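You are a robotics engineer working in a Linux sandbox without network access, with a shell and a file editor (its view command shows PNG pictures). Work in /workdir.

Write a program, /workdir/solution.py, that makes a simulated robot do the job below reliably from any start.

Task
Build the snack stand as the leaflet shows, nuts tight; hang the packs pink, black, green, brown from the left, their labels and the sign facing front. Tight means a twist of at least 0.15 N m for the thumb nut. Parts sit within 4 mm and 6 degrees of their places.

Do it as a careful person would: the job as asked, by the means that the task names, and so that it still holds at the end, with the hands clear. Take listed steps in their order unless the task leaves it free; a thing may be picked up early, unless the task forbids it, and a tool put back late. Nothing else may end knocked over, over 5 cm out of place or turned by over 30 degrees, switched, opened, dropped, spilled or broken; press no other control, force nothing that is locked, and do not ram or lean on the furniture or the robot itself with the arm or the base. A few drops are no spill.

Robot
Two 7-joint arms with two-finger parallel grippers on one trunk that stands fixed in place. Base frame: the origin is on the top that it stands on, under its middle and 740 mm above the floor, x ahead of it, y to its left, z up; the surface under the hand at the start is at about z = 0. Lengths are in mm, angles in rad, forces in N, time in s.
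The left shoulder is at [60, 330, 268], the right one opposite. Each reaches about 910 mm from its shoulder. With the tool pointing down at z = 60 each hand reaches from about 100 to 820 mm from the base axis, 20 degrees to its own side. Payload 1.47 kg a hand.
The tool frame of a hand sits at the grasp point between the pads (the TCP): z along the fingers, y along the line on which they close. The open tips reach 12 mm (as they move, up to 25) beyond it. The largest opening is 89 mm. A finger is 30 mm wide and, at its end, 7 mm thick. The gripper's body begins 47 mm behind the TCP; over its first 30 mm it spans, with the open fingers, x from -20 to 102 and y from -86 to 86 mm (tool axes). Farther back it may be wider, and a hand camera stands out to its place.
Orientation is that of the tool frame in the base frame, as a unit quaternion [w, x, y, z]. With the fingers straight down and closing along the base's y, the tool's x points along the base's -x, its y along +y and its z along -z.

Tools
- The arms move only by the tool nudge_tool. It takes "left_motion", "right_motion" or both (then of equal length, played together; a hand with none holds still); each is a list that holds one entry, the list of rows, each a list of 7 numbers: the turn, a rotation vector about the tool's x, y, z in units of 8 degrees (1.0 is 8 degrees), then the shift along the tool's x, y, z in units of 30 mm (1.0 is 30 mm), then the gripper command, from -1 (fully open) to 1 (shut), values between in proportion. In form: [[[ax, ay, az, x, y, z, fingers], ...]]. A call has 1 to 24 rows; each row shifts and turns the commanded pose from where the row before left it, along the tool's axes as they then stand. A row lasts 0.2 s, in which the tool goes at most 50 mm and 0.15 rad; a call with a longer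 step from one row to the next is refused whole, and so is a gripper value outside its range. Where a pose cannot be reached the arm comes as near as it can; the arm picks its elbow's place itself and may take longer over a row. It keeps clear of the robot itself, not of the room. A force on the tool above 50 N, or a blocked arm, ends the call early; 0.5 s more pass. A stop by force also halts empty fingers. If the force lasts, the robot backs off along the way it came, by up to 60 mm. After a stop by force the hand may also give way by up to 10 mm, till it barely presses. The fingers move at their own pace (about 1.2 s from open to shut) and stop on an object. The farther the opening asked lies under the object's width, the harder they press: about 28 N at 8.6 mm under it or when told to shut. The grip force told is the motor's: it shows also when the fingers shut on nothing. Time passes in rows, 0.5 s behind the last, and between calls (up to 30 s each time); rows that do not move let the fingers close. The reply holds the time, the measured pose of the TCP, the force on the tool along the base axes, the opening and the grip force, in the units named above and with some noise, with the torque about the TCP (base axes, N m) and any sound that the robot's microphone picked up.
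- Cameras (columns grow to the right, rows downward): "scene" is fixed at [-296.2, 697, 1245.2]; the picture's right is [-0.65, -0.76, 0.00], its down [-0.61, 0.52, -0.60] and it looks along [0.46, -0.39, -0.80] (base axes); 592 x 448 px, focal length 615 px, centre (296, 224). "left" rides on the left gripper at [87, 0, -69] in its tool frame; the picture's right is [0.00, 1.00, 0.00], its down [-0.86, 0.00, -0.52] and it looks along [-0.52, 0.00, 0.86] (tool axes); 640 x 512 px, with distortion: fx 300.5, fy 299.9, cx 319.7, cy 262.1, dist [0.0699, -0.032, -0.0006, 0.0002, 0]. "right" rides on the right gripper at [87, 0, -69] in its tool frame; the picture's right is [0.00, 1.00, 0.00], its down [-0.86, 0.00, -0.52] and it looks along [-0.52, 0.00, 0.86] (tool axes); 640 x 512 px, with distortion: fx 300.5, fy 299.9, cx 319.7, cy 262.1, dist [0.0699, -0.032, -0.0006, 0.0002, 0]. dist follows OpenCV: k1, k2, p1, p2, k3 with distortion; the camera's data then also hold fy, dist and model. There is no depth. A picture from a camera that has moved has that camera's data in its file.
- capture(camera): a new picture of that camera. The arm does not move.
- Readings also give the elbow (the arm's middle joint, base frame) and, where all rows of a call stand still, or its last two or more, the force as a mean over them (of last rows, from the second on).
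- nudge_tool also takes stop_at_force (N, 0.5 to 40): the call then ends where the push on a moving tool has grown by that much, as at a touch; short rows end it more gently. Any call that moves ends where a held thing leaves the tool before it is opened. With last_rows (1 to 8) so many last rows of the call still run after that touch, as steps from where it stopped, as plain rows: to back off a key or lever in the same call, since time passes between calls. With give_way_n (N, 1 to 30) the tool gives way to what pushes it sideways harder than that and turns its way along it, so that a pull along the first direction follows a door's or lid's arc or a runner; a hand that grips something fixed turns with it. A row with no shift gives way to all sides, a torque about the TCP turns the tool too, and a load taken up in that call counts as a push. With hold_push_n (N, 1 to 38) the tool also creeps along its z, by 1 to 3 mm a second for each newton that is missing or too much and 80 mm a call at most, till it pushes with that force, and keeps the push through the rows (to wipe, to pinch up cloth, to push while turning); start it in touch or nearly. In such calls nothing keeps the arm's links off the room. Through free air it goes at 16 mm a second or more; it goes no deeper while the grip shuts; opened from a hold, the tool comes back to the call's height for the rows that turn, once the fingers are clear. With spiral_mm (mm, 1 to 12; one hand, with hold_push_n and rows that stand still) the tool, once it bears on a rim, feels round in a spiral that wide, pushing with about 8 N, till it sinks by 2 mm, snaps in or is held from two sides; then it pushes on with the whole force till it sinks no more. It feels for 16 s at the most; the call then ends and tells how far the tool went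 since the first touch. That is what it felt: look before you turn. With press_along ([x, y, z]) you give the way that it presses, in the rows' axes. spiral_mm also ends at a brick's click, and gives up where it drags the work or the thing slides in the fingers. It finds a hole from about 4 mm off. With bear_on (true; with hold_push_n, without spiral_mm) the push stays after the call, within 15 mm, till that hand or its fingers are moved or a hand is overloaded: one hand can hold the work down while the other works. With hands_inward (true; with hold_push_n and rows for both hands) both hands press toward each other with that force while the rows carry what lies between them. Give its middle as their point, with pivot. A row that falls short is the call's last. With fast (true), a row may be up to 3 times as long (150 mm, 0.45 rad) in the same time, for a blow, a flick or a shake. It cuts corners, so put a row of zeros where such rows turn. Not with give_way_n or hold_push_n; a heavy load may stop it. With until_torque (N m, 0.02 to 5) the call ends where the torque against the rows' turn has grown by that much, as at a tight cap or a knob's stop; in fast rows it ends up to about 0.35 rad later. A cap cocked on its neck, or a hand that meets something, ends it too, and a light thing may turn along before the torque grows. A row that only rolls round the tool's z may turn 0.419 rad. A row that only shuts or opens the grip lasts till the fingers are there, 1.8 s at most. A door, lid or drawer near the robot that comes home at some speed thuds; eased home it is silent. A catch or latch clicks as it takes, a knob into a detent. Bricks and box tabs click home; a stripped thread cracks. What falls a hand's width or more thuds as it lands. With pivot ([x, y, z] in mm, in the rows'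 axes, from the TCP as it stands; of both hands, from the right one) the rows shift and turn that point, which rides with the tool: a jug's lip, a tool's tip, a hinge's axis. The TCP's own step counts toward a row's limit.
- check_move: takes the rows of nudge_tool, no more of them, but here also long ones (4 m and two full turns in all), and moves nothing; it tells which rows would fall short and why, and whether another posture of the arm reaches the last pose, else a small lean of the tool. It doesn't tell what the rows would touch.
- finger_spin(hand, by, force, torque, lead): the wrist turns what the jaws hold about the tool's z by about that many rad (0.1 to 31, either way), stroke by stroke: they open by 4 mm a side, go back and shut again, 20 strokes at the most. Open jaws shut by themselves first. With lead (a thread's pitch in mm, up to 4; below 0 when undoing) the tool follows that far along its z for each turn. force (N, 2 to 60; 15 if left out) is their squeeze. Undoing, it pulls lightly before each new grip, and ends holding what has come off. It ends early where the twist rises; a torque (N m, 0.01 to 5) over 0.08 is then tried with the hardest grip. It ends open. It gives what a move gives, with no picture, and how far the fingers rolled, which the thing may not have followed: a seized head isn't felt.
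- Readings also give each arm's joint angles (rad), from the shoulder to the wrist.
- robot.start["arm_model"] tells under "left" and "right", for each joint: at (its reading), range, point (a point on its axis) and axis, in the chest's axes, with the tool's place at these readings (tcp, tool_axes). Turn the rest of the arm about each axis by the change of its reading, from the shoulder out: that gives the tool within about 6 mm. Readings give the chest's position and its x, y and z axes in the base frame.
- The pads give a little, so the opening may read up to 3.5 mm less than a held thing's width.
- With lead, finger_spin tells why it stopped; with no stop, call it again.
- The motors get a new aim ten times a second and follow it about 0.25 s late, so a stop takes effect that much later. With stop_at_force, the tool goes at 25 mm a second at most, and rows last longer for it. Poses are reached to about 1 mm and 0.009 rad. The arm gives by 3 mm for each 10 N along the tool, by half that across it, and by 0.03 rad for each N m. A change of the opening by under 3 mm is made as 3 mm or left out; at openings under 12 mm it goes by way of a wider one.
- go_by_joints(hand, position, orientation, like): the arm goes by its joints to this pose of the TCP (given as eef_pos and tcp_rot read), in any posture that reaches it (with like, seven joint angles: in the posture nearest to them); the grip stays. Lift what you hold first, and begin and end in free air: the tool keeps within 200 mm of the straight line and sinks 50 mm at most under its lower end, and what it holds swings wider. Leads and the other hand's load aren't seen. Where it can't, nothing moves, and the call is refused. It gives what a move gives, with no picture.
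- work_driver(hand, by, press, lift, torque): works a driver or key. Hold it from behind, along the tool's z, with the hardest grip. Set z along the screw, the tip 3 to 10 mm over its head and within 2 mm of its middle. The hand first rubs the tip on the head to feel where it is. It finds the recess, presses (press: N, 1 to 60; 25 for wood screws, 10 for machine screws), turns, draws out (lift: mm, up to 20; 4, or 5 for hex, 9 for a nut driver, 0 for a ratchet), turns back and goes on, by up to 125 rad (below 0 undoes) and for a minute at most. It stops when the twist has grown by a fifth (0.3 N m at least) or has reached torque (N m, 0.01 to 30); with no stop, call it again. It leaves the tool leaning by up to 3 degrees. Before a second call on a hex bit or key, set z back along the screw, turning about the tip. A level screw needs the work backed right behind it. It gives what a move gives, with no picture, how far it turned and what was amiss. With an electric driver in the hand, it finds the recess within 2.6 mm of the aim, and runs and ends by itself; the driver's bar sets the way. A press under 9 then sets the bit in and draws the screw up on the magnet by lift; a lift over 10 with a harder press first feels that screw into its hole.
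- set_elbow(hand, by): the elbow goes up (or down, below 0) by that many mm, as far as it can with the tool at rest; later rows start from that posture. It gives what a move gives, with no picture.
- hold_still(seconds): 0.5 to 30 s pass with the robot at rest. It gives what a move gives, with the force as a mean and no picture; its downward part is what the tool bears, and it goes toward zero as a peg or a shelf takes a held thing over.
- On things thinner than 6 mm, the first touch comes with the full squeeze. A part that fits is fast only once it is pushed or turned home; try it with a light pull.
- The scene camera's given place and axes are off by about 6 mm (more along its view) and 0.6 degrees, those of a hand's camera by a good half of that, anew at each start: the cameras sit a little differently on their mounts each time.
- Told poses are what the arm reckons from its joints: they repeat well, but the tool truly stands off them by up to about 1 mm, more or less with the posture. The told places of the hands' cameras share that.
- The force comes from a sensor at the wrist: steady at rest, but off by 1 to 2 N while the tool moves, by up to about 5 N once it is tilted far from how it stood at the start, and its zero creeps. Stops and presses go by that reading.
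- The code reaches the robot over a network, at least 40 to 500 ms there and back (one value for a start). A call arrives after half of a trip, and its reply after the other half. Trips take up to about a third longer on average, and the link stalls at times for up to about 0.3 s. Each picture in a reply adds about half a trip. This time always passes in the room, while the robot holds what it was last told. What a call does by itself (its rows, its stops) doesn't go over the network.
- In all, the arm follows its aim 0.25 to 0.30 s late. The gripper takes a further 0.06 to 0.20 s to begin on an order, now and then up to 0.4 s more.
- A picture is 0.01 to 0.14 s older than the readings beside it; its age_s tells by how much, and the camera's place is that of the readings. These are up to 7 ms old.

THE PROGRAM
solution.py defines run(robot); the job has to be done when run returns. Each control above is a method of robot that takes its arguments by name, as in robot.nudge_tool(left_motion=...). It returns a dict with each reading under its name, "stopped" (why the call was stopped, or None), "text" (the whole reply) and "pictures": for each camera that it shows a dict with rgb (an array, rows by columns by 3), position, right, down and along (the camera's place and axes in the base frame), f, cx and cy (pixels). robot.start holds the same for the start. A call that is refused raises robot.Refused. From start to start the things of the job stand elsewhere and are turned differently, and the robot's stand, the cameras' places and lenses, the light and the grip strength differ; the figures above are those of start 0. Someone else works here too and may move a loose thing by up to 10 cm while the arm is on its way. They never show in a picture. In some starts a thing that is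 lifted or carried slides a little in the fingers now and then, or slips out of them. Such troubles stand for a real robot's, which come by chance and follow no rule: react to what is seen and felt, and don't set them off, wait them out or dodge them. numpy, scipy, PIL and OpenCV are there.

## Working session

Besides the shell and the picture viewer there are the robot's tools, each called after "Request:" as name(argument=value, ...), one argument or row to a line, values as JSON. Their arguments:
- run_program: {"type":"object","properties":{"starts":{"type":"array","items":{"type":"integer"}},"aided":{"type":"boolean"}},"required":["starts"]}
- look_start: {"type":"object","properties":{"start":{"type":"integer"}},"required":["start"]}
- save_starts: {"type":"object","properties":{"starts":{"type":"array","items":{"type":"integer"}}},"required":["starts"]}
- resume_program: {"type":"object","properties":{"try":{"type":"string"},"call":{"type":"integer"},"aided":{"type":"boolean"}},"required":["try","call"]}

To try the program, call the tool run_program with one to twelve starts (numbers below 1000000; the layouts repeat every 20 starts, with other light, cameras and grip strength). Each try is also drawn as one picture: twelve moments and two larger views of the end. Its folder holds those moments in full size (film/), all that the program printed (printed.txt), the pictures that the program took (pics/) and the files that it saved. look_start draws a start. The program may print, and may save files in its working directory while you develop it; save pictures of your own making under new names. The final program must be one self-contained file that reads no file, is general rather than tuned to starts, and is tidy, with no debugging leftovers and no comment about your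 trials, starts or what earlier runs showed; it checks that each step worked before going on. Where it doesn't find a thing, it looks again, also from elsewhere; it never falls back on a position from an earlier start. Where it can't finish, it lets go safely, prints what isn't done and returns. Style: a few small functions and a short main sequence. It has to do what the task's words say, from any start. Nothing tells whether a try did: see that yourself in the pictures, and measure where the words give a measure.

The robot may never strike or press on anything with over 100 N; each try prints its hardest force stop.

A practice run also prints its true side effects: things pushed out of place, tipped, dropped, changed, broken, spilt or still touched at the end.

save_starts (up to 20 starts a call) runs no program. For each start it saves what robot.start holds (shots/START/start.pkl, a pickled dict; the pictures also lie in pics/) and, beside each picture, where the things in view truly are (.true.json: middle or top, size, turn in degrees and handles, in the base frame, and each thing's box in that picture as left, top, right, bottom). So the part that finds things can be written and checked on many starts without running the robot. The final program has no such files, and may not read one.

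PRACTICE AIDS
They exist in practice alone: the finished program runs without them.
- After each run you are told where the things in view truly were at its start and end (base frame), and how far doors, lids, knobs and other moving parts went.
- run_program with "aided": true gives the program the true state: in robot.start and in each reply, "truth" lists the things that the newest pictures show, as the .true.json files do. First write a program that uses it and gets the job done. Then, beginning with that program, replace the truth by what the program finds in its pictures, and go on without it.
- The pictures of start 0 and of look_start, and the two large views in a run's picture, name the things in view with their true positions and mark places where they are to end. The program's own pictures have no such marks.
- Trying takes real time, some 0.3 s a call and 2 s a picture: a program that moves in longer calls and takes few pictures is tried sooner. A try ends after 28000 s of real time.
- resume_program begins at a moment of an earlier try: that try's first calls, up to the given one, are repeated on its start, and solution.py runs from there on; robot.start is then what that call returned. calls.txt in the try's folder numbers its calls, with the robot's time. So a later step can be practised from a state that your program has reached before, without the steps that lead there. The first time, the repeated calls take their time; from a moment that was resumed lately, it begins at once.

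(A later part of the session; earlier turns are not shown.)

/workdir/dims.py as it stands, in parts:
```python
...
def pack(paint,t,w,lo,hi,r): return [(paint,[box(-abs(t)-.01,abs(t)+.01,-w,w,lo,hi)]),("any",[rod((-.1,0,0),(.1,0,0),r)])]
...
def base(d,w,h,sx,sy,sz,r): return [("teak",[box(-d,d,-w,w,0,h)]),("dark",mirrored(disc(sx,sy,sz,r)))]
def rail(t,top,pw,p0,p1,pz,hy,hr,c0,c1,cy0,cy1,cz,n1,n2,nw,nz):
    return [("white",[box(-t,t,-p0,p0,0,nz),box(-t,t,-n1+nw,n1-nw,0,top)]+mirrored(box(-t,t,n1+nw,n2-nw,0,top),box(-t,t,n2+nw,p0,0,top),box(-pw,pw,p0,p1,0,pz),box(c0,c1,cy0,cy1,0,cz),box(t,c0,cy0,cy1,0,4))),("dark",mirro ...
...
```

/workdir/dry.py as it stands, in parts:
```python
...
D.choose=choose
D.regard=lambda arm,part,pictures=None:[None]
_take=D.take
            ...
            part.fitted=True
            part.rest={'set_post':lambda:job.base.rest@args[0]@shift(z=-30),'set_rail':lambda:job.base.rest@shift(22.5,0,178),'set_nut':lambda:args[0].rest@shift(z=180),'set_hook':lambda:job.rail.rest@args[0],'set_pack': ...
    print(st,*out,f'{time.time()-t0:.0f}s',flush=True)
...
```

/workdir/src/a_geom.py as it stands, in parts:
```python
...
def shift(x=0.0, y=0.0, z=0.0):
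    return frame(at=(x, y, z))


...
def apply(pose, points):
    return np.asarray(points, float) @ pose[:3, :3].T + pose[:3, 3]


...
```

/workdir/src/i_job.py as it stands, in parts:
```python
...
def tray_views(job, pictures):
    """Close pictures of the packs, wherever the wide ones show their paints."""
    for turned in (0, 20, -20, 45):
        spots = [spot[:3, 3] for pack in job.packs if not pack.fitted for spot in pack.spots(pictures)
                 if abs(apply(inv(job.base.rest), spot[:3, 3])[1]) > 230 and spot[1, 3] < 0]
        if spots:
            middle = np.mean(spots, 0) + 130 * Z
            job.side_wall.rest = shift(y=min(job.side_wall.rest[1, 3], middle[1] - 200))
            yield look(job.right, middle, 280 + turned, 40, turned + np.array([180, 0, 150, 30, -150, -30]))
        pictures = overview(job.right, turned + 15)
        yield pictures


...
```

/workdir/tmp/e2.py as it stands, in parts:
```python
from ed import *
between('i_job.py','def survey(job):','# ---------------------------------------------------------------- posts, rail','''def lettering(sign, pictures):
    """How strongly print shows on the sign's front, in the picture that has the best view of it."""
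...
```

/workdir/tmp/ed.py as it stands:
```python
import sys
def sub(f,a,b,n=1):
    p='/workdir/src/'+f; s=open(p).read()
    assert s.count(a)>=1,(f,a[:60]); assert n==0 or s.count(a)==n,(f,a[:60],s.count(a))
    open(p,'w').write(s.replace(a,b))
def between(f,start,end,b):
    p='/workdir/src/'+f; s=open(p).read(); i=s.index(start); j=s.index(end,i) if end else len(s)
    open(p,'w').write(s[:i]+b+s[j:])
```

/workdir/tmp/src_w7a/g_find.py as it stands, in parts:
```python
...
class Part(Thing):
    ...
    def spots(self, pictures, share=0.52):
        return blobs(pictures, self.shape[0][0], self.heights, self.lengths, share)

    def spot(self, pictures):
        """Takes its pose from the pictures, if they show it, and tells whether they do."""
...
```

```bash
cd /workdir && python3 - <<'E'
import sys; sys.path.insert(0,'tmp')
from ed import *
sub('i_job.py','''for spot in pack.spots(pictures)
                 if abs(apply(inv(job.base.rest), spot[:3, 3])[1]) > 230 and spot[1, 3] < 0]''','''for spot in pack.spots(pictures)
                 if spot[1, 3] < job.base.rest[1, 3] - 230]''')
s=open('dry.py').read()
s=s.replace("lambda:args[0].rest@shift(z=180)","lambda:job.rail.rest@args[0]@shift(z=8)").replace("D.regard=","D.fit=lambda thing,prior,*a,**k:(prior,1)\nD.regard=")
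open('dry.py','w').write(s)
E
export OMP_NUM_THREADS=1; time ./dryall all
```

```text
0 0:L0 14post 1:L0 8othe 2:L0 2sign 3:L-0 1wall slack0.09 4:L8 1rail slack0.05 5:L8 99 6:L8 99 7:L0 3part slack0.06 8:s0s0L0 2part 9:L14 -2part 10:FAILED there is no room to grasp a hook 
    from [392. 302. 173.] [ 0.61 -0.59 -0.52  2.72 -0.41  0.83 -2.74] gap [42.] [] raised 5
    to [392. 302. 173.] z[ 0.15  0.   -0.99] postures 17 plain 17 choices 17 [ 0.61 -0.59 -0.52  2.72 -0.41  0.83 -2.74] [] raised 5 40s
1 0:L-0 14post 1:L-0 31othe 2:L-0 11post 3:L8 -1rail slack0.04 4:L-0 1part slack0.08 5:L-0 99 6:L-0 99 7:L0 2part slack0.06 8:L0 2part slack0.04 9:s0s0L0 1part slack0.08 10:L0 3rail 11:L0 2rail 12:L-0 2rail slack0.06 13:L0 2rail 14:L-0 2rail slack0.08 15:L0 42base 33s
2 0:L-0 14post 1:L-0 42base 2:L0 2sign 3:L-0 2part 4:L-4 1part slack0.06 5:L-4 99 6:L-4 99 7:L-0 0part 8:L0 3part 9:L0 3part 10:L9 1leaf 11:L0 2rail 12:L0 2rail 13:L0 2rail 14:L-0 2rail 15:L0 42base 29s
3 0:L-0 14post slack0.09 1:L-0 42base 2:L0 1sign 3:L4 1part slack0.05 4:L-0 2part slack0.04 5:L-0 99 6:L-0 99 7:L42 2wall 8:L0 3part 9:L0 2part 10:L0 2part 11:L0 2rail 12:L0 2rail slack0.08 13:L0 2rail 14:L-0 2rail 15:L0 42base 19s
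4 0:L0 14post 1:L0 42base 2:L0 2sign 3:L-0 1part slack0.04 4:L-0 2part slack0.05 5:L-0 99 6:L-0 99 7:L-0 3rail 8:L-26 2wall 9:L0 4rail slack0.08 10:L0 3part 11:L0 2rail 12:L0 2rail 13:L0 2rail 14:L-0 2rail 15:L0 42base 22s
5 0:L-0 14post 1:L-0 42base 2:L0 2sign 3:L-15 1part slack0.07 4:L8 1part slack0.07 5:L8 99 6:L8 99 7:L34 1rail slack0.08 8:L0 3part slack0.05 9:L42 -2part slack0.08 10:L0 3part 11:L0 2rail 12:L-8 2rail slack0.06 13:L0 2rail 14:L-0 2rail 15:L0 27side 29s
6 0:L0 14post 1:L0 42base 2:L0 2sign 3:L4 1part slack0.06 4:L8 1part slack0.04 5:L8 99 6:L8 99 7:L0 2part slack0.06 8:L0 2part slack0.08 9:L0 3part 10:L0 2part 11:L0 2rail 12:L-16 2rail slack0.05 13:L0 2rail 14:L-0 2rail 15:L0 42base 18s
7 0:L-0 14post 1:L-0 30othe 2:L0 2sign 3:L24 2part slack0.05 4:L-24 1wall slack0.06 5:L-24 99 6:L-24 99 7:L0 3part slack0.04 8:L0 2rail slack0.07 9:L0 3part 10:L-0 2leaf 11:L0 2rail 12:L-8 2rail slack0.05 13:L0 2rail 14:L-0 2rail 15:L0 35side 18s
8 0:L-0 14post 1:L1 42base 2:L0 2sign 3:L-8 1part slack0.06 4:L4 1part slack0.04 5:L4 99 6:L4 99 7:L-0 -1part slack0.07 8:L0 2part 9:L0 1part 10:L0 2part 11:L0 2rail 12:L0 2rail 13:L0 2rail 14:L-0 2rail 15:L0 42base 26s
9 0:L0 14post 1:L0 36othe 2:L0 1sign 3:L-15 -2part slack0.09 4:L4 1part slack0.07 5:L4 99 6:L4 99 7:L15 1rail slack0.05 8:L0 2part slack0.04 9:L0 2part 10:FAILED there is no room to grasp a hook 
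    from [415. 333. 166.] [ 0.81 -0.59 -0.81  2.65 -0.58  0.84 -2.71] gap [42.] [] raised 5
    to [415. 333. 166.] z[ 0.15  0.   -0.99] postures 15 plain 14 choices 14 [ 0.81 -0.59 -0.81  2.65 -0.58  0.84 -2.71] [] raised 5 14s
10 0:L-0 14post 1:L-0 27othe 2:L0 1sign 3:L8 -1rail slack0.08 4:L8 1part slack0.04 5:L8 99 6:L8 99 7:L0 2part slack0.04 8:L0 2part slack0.06 9:L0 2part 10:L0 2part 11:L0 2rail 12:FAILED there is no room to grasp the black pack 
    from [160. 330. 600.] [-0.01 -0.65  0.    1.34  0.    2.45  1.04] gap [42.] [] raised 0
    to [160. 330. 600.] z[-0. -0. -1.] postures 9 plain 9 choices 9 [-0.01 -0.65  0.    1.34  0.    2.45  1.04] [] raised 0 15s
11 0:L-0 14post 1:L-0 8othe 2:L0 1sign 3:L8 -1rail slack0.06 5:L8 99 6:L8 99 7:L-15 2rail slack0.05 8:L0 3part 9:L0 2part 10:s0L0 2wall slack0.09 11:L0 2rail 12:L0 2rail slack0.08 13:L0 2rail 14:L-0 2rail 15:L0 42base 26s
12 0:L0 14post 1:L0 42base 2:L0 2sign 3:L4 1part slack0.08 4:L4 1part slack0.06 5:L4 99 6:L4 99 7:L0 3part 8:L0 3part 9:L0 3part 10:L0 3part 11:L0 2rail 12:L0 2rail slack0.04 13:L0 2rail 14:L-0 2rail 15:L0 12side 21s
13 0:L-0 14post 1:L-0 38othe 2:L0 1sign 3:L8 -1rail slack0.08 4:L8 1part slack0.05 5:L8 99 6:L8 99 7:L0 3part slack0.04 8:L0 3part 9:L-0 2part 10:s0s0L-0 2part 11:L0 2rail 12:L-8 2rail slack0.04 13:L0 2rail 14:L-0 2rail 15:L0 26side 33s
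14 0:L-0 6othe 1:L-0 42base 2:L-0 1sign 3:L8 1part slack0.06 4:L-8 1part slack0.07 5:L-8 99 6:L-8 99 7:L1 1rail slack0.04 8:L0 4rail 9:L42 2wall 10:L0 3part 11:L0 2rail 12:L0 2rail slack0.08 13:L0 2rail 14:L-0 2rail 15:L-0 42base 27s
15 0:L-0 14post 1:L-0 42base 2:L0 1sign 3:L10 1part slack0.06 4:L4 1part slack0.04 5:L4 99 6:L4 99 7:L0 2part slack0.04 8:L0 4part 9:s0s0L0 2part 10:L5 2part slack0.06 11:L0 2rail 12:L-8 2rail slack0.05 13:L0 2rail 14:L-0 2rail 15:L0 42base 28s
16 0:L-0 14post 1:L-0 42base 2:L0 2sign 3:L-0 2part slack0.07 4:L4 1part 5:L4 99 6:L4 99 7:L-0 3rail slack0.07 8:L0 2part 9:L0 2part 10:L0 2part 11:L0 2rail 12:L0 2rail 13:L0 2rail 14:L-0 2rail 15:L0 42base 29s
17 0:L0 14post 1:L0 42base 2:L-0 11post 3:L-0 1part slack0.07 4:L4 1part slack0.05 5:L4 99 6:L4 99 7:L-1 2rail 8:L0 2part 9:L0 2part 10:L0 1leaf 11:L0 2rail 12:L0 2rail slack0.08 13:L0 2rail 14:L-0 2rail 15:L0 42base 23s
18 0:L0 14post 1:L-1 42base 2:L0 1sign 3:L0 2part 4:L4 1part slack0.04 5:L4 99 6:L4 99 7:L-30 1rail 8:L0 2part 9:L0 2part 10:L0 2part 11:L0 2rail 13:L0 2rail 14:L-0 2rail 15:L0 42base 17s
19 0:L-0 12wall 1:L-0 42base 2:L0 1sign 3:L12 2part slack0.08 4:L4 1part slack0.05 5:L4 99 6:L4 99 7:L-0 3rail slack0.06 8:L0 3part 9:L5 1rail 10:L0 3part 11:L0 2rail 12:L0 2rail slack0.06 13:L0 2rail 14:L-0 2rail 15:L0 7side 19s
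real	4m7.555s
user	8m2.595s
sys	0m1.565s
```

```bash
cd /workdir && ls && wc -l src/*.py && cat exp.py
```

```text
ba.py
devlib.py
dims.py
dry.py
dryall
exp.py
expbase.py
fingerfit.py
lg
pics
py
runs
shots
solution.py
src
start0
tmp
tri.py
v.py
   69 src/a_geom.py
  165 src/b_cam.py
  211 src/c_world.py
  235 src/d_arm.py
   63 src/dev0.py
  117 src/e_fit.py
   35 src/f_parts.py
   83 src/g_find.py
  184 src/h_hands.py
  190 src/i_job.py
  205 src/j_small.py
   89 src/k_main.py
   24 src/kin0.py
   77 src/zdev.py
 1747 total
def run(robot):
    drive(robot)
```

```bash
cd /workdir && cat src/a_geom.py src/b_cam.py src/c_world.py
```

```text
import contextlib
import itertools

import cv2
import numpy as np
from numpy.linalg import inv
from scipy.optimize import least_squares
from scipy.spatial import ConvexHull
from scipy.spatial.distance import cdist
from scipy.spatial.transform import Rotation

X, Y, Z = np.eye(3)


# ---------------------------------------------------------------- poses (4 x 4, mm)

def frame(rot=np.eye(3), at=(0, 0, 0)):
    pose = np.eye(4)
    pose[:3, :3], pose[:3, 3] = rot, at
    return pose


def shift(x=0.0, y=0.0, z=0.0):
    return frame(at=(x, y, z))


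def turn(axis, degrees):
    return frame(Rotation.from_rotvec(np.radians(degrees) * np.asarray(axis, float)).as_matrix())


def twist(six):
    """The pose for a shift (mm) and a rotation vector (degrees)."""
    return frame(Rotation.from_rotvec(np.radians(six[3:6])).as_matrix(), six[:3])


def untwist(pose):
    return np.r_[pose[:3, 3], np.degrees(Rotation.from_matrix(pose[:3, :3]).as_rotvec())]


def apply(pose, points):
    return np.asarray(points, float) @ pose[:3, :3].T + pose[:3, 3]


def flat(at, yaw=0.0):
    return frame(at=at) @ turn(Z, yaw)


def yaw_of(pose):
    return np.degrees(np.arctan2(pose[1, 0], pose[0, 0]))


def unit(vector):
    return vector / np.maximum(np.linalg.norm(vector, axis=-1, keepdims=True), 1e-9)


def norm(vector):
    return np.linalg.norm(vector, axis=-1)


def wrap(degrees):
    return (degrees + 180) % 360 - 180


DOWN = turn(Y, 180)


def pointing(at, yaw=0.0, pitch=0.0, roll=0.0):
    """A tool pose. At 0, 0, 0 it points down, with its camera on the robot's side."""
    return flat(at, yaw) @ DOWN @ turn(Y, pitch) @ turn(X, roll)


# ---------------------------------------------------------------- pictures

MOUNT = frame(Rotation.from_euler("ZXY", [90, -31.12, 0], degrees=True).as_matrix(), (86.7, 0, -69.2))


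def tip_reach(opening):
    """How far the fingertips lie beyond the TCP."""
    return np.sqrt(55 ** 2 - (opening / 2 - 8.9) ** 2) - 30


class Picture:
    """A picture of a hand camera, with the lens and the place of the hand."""

    def __init__(self, data, tcp, opening, mount, screens=()):
        self.rgb = np.ascontiguousarray(data["rgb"], np.uint8)
        left, _, right = np.linalg.svd(np.c_[data["right"], data["down"], data["along"]])
        self.tool = frame(left @ right @ MOUNT[:3, :3].T, tcp)
        self.pose = self.tool @ mount
        self.opening = opening
        self.focal = np.array([data["f"], data.get("fy", data["f"])])
        self.centre = np.array([data["cx"], data["cy"]])
        self.dist = np.array(data.get("dist", np.zeros(5)), float)
        some = self.rgb.reshape(-1, 3)[::7].astype(np.float32)
        grey = some[(np.ptp(some, axis=1) < 0.3 * some.max(1)) & (np.abs(some.max(1) - 142) < 73)]
        self.even = self.rgb / (np.median(grey, 0) if len(grey) > 500 else np.float32(135))
        self.masks, self.screens = {}, [(None, self.tool, finger_solids(opening)), *screens]

    def distort(self, plane):
        k1, k2, p1, p2, k3 = self.dist
        x, y = plane[..., 0], plane[..., 1]
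        r2 = np.minimum(x * x + y * y, 2.2)
        gain = 1 + r2 * (k1 + r2 * (k2 + r2 * k3))
        return np.stack([x * gain + 2 * p1 * x * y + p2 * (r2 + 2 * x * x),
                         y * gain + p1 * (r2 + 2 * y * y) + 2 * p2 * x * y], -1)

    def pixels(self, points):
        local = (np.asarray(points, float) - self.pose[:3, 3]) @ self.pose[:3, :3]
        return self.distort(local[..., :2] / np.maximum(local[..., 2:], 1.0)) * self.focal + self.centre

    def local_rays(self, pixels):
        seen = (np.asarray(pixels, float) - self.centre) / self.focal
        plane = seen.copy()
        for _ in range(6):
            plane += seen - self.distort(plane)
        return unit(np.concatenate([plane, np.ones_like(plane[..., :1])], -1))

    def rays(self, pixels):
        return self.local_rays(pixels) @ self.pose[:3, :3].T

    def at_height(self, pixels, z):
        rays = self.rays(pixels)
        return self.pose[:3, 3] + rays * (z - self.pose[2, 3]) / np.minimum(rays[..., 2:], -1e-3)


def sample(image, pixels):
    """The image's values (last axis: its channels) between its pixels."""
    spots = np.asarray(pixels, np.float32).reshape(len(pixels), -1, 2)
    values = cv2.remap(image, spots, None, cv2.INTER_LINEAR, borderMode=cv2.BORDER_REPLICATE)
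    return values.reshape(*np.shape(pixels)[:-1], -1)


def find_edges(image, pixels, normals, reach, tint=None):
    """Where the tint (or any colour) changes most steeply along each normal: the offsets (px) and the steps' heights."""
    offsets = np.arange(-reach - 1.5, reach + 1.51, 0.5)
    along = normals[:, ::-1] * [-1, 1]
    profile = sum(sample(image, (pixels + side * along)[:, None] + offsets[:, None] * normals[:, None])
                  for side in (-1, 0, 1)) / 3
    slope = (profile[:, :-4] + profile[:, 1:-3] - profile[:, 3:-1] - profile[:, 4:]) / 1.3
    slope = 2.5 * norm(slope) if tint is None else slope @ np.asarray(tint, float)
    offsets, rows = offsets[2:-2], np.arange(len(pixels))
    best = (np.tanh(slope) * np.exp(-0.5 * (offsets / reach) ** 2)).argmax(1)
    for _ in range(3):
        best = np.clip(best, 1, len(offsets) - 2)
        before, peak, after = (slope[rows, best + step] for step in (-1, 0, 1))
        found = offsets[best] + 0.5 * np.clip(0.5 * (before - after) / np.minimum(before - 2 * peak + after, -1e-6), -1, 1)
        best = best + np.argmax([before, peak, after], 0) - 1
    return found, peak


# ---------------------------------------------------------------- calibration of a hand camera

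FINGER_EDGES = (  # from, to (x, y from the pad, z from the tip), outward, number of points
    ((15.5, 3, -1.9), (15.4, 6, -1.8), Z, 4),
    ((16.4, 6.3, -1.9), (16.6, 6.4, -17.8), Y, 10),
    ((8.5, 13.3, -18.2), (8.4, 13.55, -38.5), Y, 12),
    ((11.3, 0.73, -0.8), (-11.7, 0.63, -1.2), -Y, 10),
    ((-13.9, 0.64, -4), (-14.3, 0.6, -34.1), -Y, 12),
)


def finger_outline(picture):
    """Points on the fingers' outline (base frame) with their normals in the picture."""
    points, normals = [], []
    for start, end, outward, count in FINGER_EDGES:
        for mirror in ((1, 1, 1), (1, -1, 1)):
            line = (np.linspace(start, end, count) + (0, picture.opening / 2, tip_reach(picture.opening))) * mirror
            pixels = picture.pixels(apply(picture.tool, line))
            normal = unit(pixels[-1] - pixels[0])[::-1] * [-1, 1]
            away = picture.pixels(apply(picture.tool, line[0] + outward * mirror)) - pixels[0]
            points.append(apply(picture.tool, line))
            normals.append(np.tile(normal * np.sign(normal @ away), (count, 1)))
    return np.vstack(points), np.vstack(normals)


def shared_spots(pictures):
    """Rays (camera axes) to spots that two of the pictures share: first, second, ray, ray."""
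    sift, found, pairs = cv2.SIFT_create(2000, contrastThreshold=0.02, enable_precise_upscale=True), [], []
    for picture in pictures:
        spots, codes = sift.detectAndCompute(cv2.cvtColor(picture.rgb, cv2.COLOR_RGB2GRAY), None)
        found.append((picture.local_rays([spot.pt for spot in spots]), codes))
    for i, j in itertools.combinations(range(len(pictures)), 2):
        one, two = pictures[i].pose, pictures[j].pose
        for best, second in cv2.BFMatcher().knnMatch(found[i][1], found[j][1], 2):
            if best.distance < 0.7 * second.distance:
                a, b = found[i][0][best.queryIdx], found[j][0][best.trainIdx]
                system, gap = np.c_[one[:3, :3] @ a, -two[:3, :3] @ b], two[:3, 3] - one[:3, 3]
                depths = np.linalg.lstsq(system, gap, rcond=None)[0]
                if norm(system @ depths - gap) < 14 and 150 < depths.min() and depths.max() < 800:
                    pairs.append(np.r_[i, j, a, b])
    return np.reshape(pairs, (-1, 8))


def calibrate(finger_pictures, scene_pictures):
    """The camera's place on the hand, from the fingers' outline and from spots seen out of several poses."""
    spots = shared_spots(scene_pictures)
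    first, second = spots[:, 0].astype(int), spots[:, 1].astype(int)
    tools = np.array([picture.tool for picture in scene_pictures])

    def mount_all(error):
        for picture in finger_pictures + scene_pictures:
            picture.pose = picture.tool @ MOUNT @ twist(error)

    def contrast(error):
        mount_all(error)
        total = 0.0
        for picture, (points, normals) in zip(finger_pictures, outlines):
            outer, inner = (sample(picture.even, picture.pixels(points) + side * normals).mean(1) for side in (2, -2))
            total += np.clip(outer - inner, -0.3, 0.3).sum()
        return total

    def misfit(error):
        mount_all(error)
        edges = [(((picture.pixels(points) - target) * normals).sum(1) + error[6]) * weight
                 for picture, (points, normals), (target, weight) in zip(finger_pictures, outlines, targets)]
        poses = tools @ MOUNT @ twist(error)
        a = np.einsum("nij,nj->ni", poses[first, :3, :3], spots[:, 2:5])
        b = np.einsum("nij,nj->ni", poses[second, :3, :3], spots[:, 5:8])
        gap = unit(poses[first, :3, 3] - poses[second, :3, 3])
        skew = (np.cross(a, b) * gap).sum(1) / np.hypot(norm(np.cross(a, gap)), norm(np.cross(b, gap)))
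        return np.concatenate(edges + [300 * skew, error / [20, 20, 20, 2, 2, 2, 3]])

    outlines = [finger_outline(picture) for picture in finger_pictures]
    steps = np.arange(-9, 9.1, 1.5)
    error = max((np.r_[x, y, 2 * z, 0, 0, 0, 0] for x in steps for y in steps for z in steps[3:-3]), key=contrast)
    for reach in (5, 3, 2):
        mount_all(error)
        targets = []
        for picture, (points, normals) in zip(finger_pictures, outlines):
            offsets, step = find_edges(picture.even, picture.pixels(points), normals, reach, (-1.5, -1.5, -1.5))
            targets.append((picture.pixels(points) + offsets[:, None] * normals, np.clip(step, 0, 1)))
        error = least_squares(misfit, error, loss="cauchy", f_scale=reach / 4).x
    mount_all(error)
    return MOUNT @ twist(error)


# ---------------------------------------------------------------- solids and clearance

class Solid:
    """A convex body: its corners, the planes of its faces and its edges."""

    def __init__(self, corners):
        self.corners = np.array(corners, float)
        hull = ConvexHull(self.corners)
        planes, face = np.unique(hull.equations.round(4), axis=0, return_inverse=True)
        pairs = [(i, j) for i, others in enumerate(hull.neighbors) for j in others if face[i] < face[j]]
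        self.normals, self.offsets = planes[:, :3], planes[:, 3]
        self.edges = self.corners[[np.intersect1d(*hull.simplices[[i, j]]) for i, j in pairs]]
        self.edge_faces, self.middle = face[np.array(pairs)], self.corners.mean(0)
        self.radius = norm(self.corners - self.middle).max()

    def entry(self, eye, points):
        """How far along the way from the eye to each point the ray enters the body (1: at the point; inf: never)."""
        height, rate = self.normals @ eye + self.offsets, (points - eye) @ self.normals.T
        crossing = -height / np.where(np.abs(rate) < 1e-9, 1e-9, rate)
        enter, leave = np.where(rate < 0, crossing, 0).max(1), np.where(rate >= 0, crossing, np.inf).min(1)
        return np.where(enter < leave, enter, np.inf)

    def outline(self, eye, spacing):
        """Points about so far apart on the body's outline as the eye sees it, and the outward direction at each."""
        front = (self.normals @ eye + self.offsets > 0)[self.edge_faces]
        edges = self.edges[front[:, 0] != front[:, 1]]
        way = edges[:, 1] - edges[:, 0]
        ends = np.r_[0, np.cumsum(norm(np.cross(way, unit(edges.mean(1) - eye))))]
        count = max(10, int(ends[-1] / spacing))
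        index, part = np.divmod(np.interp((np.arange(count) + 0.5) * ends[-1] / count, ends, np.arange(len(ends))), 1)
        index = index.astype(int)
        points = edges[index, 0] + way[index] * part[:, None]
        outward = unit(np.cross(way[index], points - eye))
        return points, outward * np.sign(((points - self.middle) * outward).sum(1, keepdims=True))


def box(x0, x1, y0, y1, z0, z1):
    return Solid(list(itertools.product((x0, x1), (y0, y1), (z0, z1))))


def rod(start, end, radius, sides=20):
    axis = unit(np.subtract(end, start))
    across = unit(np.cross(axis, X if abs(axis[0]) < 0.7 else Y))
    angles = np.linspace(0, 2 * np.pi, sides, endpoint=False)[:, None]
    ring = radius * (np.cos(angles) * across + np.sin(angles) * np.cross(axis, across))
    return Solid(np.vstack([ring + start, ring + end]))


def lid(solid):
    """The top of a box."""
    low, high = solid.corners.min(0), solid.corners.max(0)
    return box(low[0], high[0], low[1], high[1], high[2], high[2] + 0.1)


def disc(x, y, z, radius):
    return rod((x, y, z - 0.1), (x, y, z), radius)


def joined(*solids):
    return Solid(np.vstack([solid.corners for solid in solids]))


def mirrored(*solids, flip=(1, -1, 1)):
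    return [*solids] + [Solid(solid.corners * flip) for solid in solids]


def finger_solids(opening):
    """The fingers, their links and the gripper's body, in the tool frame."""
    gap, tip = opening / 2, tip_reach(opening)
    root = box(-15, 15, gap + 3, gap + 20, tip - 52, tip - 39)
    return [box(-38, 38, -60, 60, -150, -66)] + mirrored(
        box(-16, 16, gap, gap + 7, tip - 39, tip), box(-11, 11, gap + 7, gap + 13.5, tip - 50, tip - 13),
        joined(root, box(-15, 15, gap + 12, gap + 34, tip - 69, tip - 55)), joined(root, box(-15, 15, 12, 44, -90, -70)))


def hand_balls(opening):
    """The gripper and its camera as balls (x, y, z, radius) in the tool frame."""
    gap, tip = opening / 2, tip_reach(opening)
    swing = np.arcsin((gap - 8.9) / 55)
    side = [(x, gap + y, tip - z, 1.0) for x in (-15, -7.5, 0, 7.5, 15) for y in (1, 6) for z in (1, 7, 14, 24, 37)]
    side += [(x, gap + 9.5, tip - z, 4.0) for x in (-7, 7) for z in (16, 26, 36)]
    side += [(x, gap + y, tip - z, 9.0) for x in (-8, 8) for y, z in ((12, 46), (19, 54), (26, 62))]
    side += [(0, 35 + length * np.sin(swing + lead), length * np.cos(swing + lead) - 92, 7.0)
             for length, lead in ((51, 0.2), (51, 0.42), (39, 0.42))]
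    side += [(x, y, -59, 13.0) for x in (-9, 21) for y in (14, 40)]
    side += [(5, 25, -85, 30.0), (2, 18, -120, 38.0), (93, 4, -80, 21.0), (-44, 10, -92, 17.0), (-44, 10, -110, 17.0)]
    middle = [(0, 0, -150, 46.0), (68, 0, -100, 12.0), (50, 0, -115, 12.0)]
    return np.array(side + [(x, -y, z, r) for x, y, z, r in side] + middle)


def placed(pose, balls):
    return np.c_[apply(pose, balls[:, :3]), balls[:, 3]]


def solids_of(shape):
    return [solid for _, solids in shape for solid in solids]


class Thing:
    """Something in the room: its shape (paints with their solids) and where it rests, or else how hands hold it."""

    def __init__(self, name, shape, pose=None):
        self.name, self.shape, self.rest, self.grips, self.fitted = name, shape, pose, {}, False
        self.solids = solids_of(shape)
        self.bounds = np.array([(solid.corners.min(0), solid.corners.max(0)) for solid in self.solids])

    @property
    def pose(self):
        return next((arm.aim @ grip for arm, grip in self.grips.items()), self.rest)

    def balls(self):
        """Points (radius 0) spread through its solids' boxes."""
        return np.array([point for low, high in self.bounds for point in itertools.product(
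            *(np.linspace(a, b, int((b - a) / 14) + 2) for a, b in zip(low, high)), [0.0])])

    def distance(self, points, reach=110.0):
        """How far the points lie from its solids' boxes, up to the reach."""
        local = (self.pose[:3, :3].T @ (points.reshape(-1, 3) - self.pose[:3, 3]).T).astype(np.float32)
        low, high = self.bounds.astype(np.float32).transpose(1, 2, 0)[..., None]
        near = ((local > low.min(1) - reach) & (local < high.max(1) + reach)).all(0)
        local, gaps = np.compress(near, local, 1)[:, None], np.full(len(near), reach)
        outside = np.maximum(low - local, local - high)
        gaps[near] = (np.sqrt((np.maximum(outside, 0) ** 2).sum(0)) + np.minimum(outside.max(0), 0)).min(0)
        return gaps.reshape(points.shape[:-1])


def clearance(room, balls, ignore=()):
    """The gap between each ball and the nearest of the things that rest in the room."""
    return np.min([thing.distance(balls[..., :3]) for thing in room
                   if thing.rest is not None and not thing.grips and thing not in ignore], 0) - balls[..., 3]


# ---------------------------------------------------------------- arm kinematics

def stages(start, end, step, angle=7.0):
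    """How many steps of at most so many mm and degrees lead from start to end."""
    change = untwist(inv(start) @ end)
    return int(max(1, np.ceil(norm(change[:3]) / step), np.ceil(norm(change[3:]) / angle)))


def between(start, end, count):
    """So many poses along the straight way from start (left out) to end."""
    spin, way = untwist(inv(start) @ end)[3:], end[:3, 3] - start[:3, 3]
    return [frame(at=way * k / count) @ start @ twist(np.r_[0, 0, 0, spin * k / count]) for k in range(1, count + 1)]


class Chain:
    """The joints of one arm. All methods work on many postures at once."""

    def __init__(self, model, chest):
        self.zero, self.limits = np.array(model["at"]), np.array(model["range"])
        self.limits[3] += (0.8, -0.06)  # a stretched or a fully folded elbow would swing out sideways
        self.points, self.axes = apply(chest, model["point"]), unit(np.array(model["axis"]) @ chest[:3, :3].T)
        left, _, right = np.linalg.svd(np.array(model["tool_axes"]).T)
        self.tool = chest @ frame(left @ right, model["tcp"])

    def forward(self, joints):
        """The tool's poses and the joints' points and axes."""
        rot, at, points, axes = np.tile(np.eye(3), (len(joints), 1, 1)), np.zeros((len(joints), 3)), [], []
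        for point, axis, angles in zip(self.points, self.axes, (joints - self.zero).T[..., None, None]):
            points.append(rot @ point + at)
            axes.append(rot @ axis)
            cross = np.cross(np.eye(3), axis)
            rot = rot @ (np.eye(3) + np.sin(angles) * cross + (1 - np.cos(angles)) * (cross @ cross))
            at = points[-1] - rot @ point
        poses = np.tile(np.eye(4), (len(joints), 1, 1))
        poses[:, :3, :3], poses[:, :3, 3] = rot, at
        return poses @ self.tool, np.stack(points, 1), np.stack(axes, 1)

    def solve(self, pose, joints, steps=8, weights=np.ones(7)):
        """The postures nearest to these that reach the pose, and which of them got there."""
        joints = np.array(joints, float)
        for _ in range(steps):
            tools, points, axes = self.forward(joints)
            error = np.c_[(pose[:3, 3] - tools[:, :3, 3]) / 300,
                          Rotation.from_matrix(pose[:3, :3] @ tools[:, :3, :3].transpose(0, 2, 1)).as_rotvec()]
            if np.abs(error).max() < 2e-3:
                break
            slope = np.concatenate([np.cross(axes, tools[:, None, :3, 3] - points) / 300, axes], 2) * weights[:, None]
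            change = (slope @ np.linalg.solve(slope.transpose(0, 2, 1) @ slope + 1e-3 * np.eye(6), error[..., None]))
            joints += change[..., 0] * weights / np.maximum(1, np.abs(change).max(1) / 0.5)
        return joints, np.abs(error).max(1) < 4e-3

    def slack(self, joints):
        return np.minimum(joints - self.limits[:, 0], self.limits[:, 1] - joints).min(-1)

    def postures(self, pose):
        """Different postures for one pose, within the joints' ranges."""
        way = pose[:3, 3] - 150 * pose[:3, 2] - self.points[0]
        heading = np.arctan2(way[1], way[0]) * np.sign(self.axes[0, 2])
        seeds = [(heading + swing, -0.3, -swing, 2.1, wrist, 1.3, 0)
                 for swing in (0, -0.25, 0.25, -0.5, 0.5, -0.8, 0.8, -1.1, 1.1) for wrist in (0, -1.2, 1.2)]
        joints, reached = self.solve(pose, seeds, 30, np.array([0.15, 1, 1, 1, 1, 1, 1]))
        joints[:, ::2] = np.radians(wrap(np.degrees(joints[:, ::2])))
        joints = joints[reached & (self.slack(joints) > 0.03) & (np.abs(joints[:, 4]) < 2.2) & (joints[:, 5] > 0)]
        return joints[np.unique(np.round(joints / 0.15), axis=0, return_index=True)[1]]

    def balls(self, joints, hand):
        """Balls for the shoulder's housing (first), the upper arm (next four), the forearm and wrist (seven) and the hand."""
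        tools, points, axes = self.forward(joints)
        shoulder, top, elbow, wrist, flange = (points[:, k] for k in (1, 2, 3, 4, 6))
        root = wrist + axes[:, 4] * ((elbow - wrist) * axes[:, 4]).sum(1, keepdims=True)
        links = [(shoulder - 75 * np.sign(self.points[0, 1]) * axes[:, 1], 58)]
        links += [(shoulder + (top - shoulder) * part, 58) for part in (0.35, 0.65, 0.9)] + [(elbow, 68)]
        links += [(root + (wrist - root) * part, radius) for part, radius in ((0.15, 52), (0.35, 48), (0.55, 46), (0.78, 50))]
        links += [(wrist, 58), (flange + 80 * -tools[:, :3, 2], 50), (flange + 30 * -tools[:, :3, 2], 44)]
        arm = np.stack([np.c_[centre, np.full(len(joints), radius)] for centre, radius in links], 1)
        centres = np.einsum("nij,kj->nki", tools[:, :3, :3], hand[:, :3]) + tools[:, None, :3, 3]
        return np.concatenate([arm, np.dstack([centres, np.tile(hand[:, 3], (len(joints), 1))])], 1)
```

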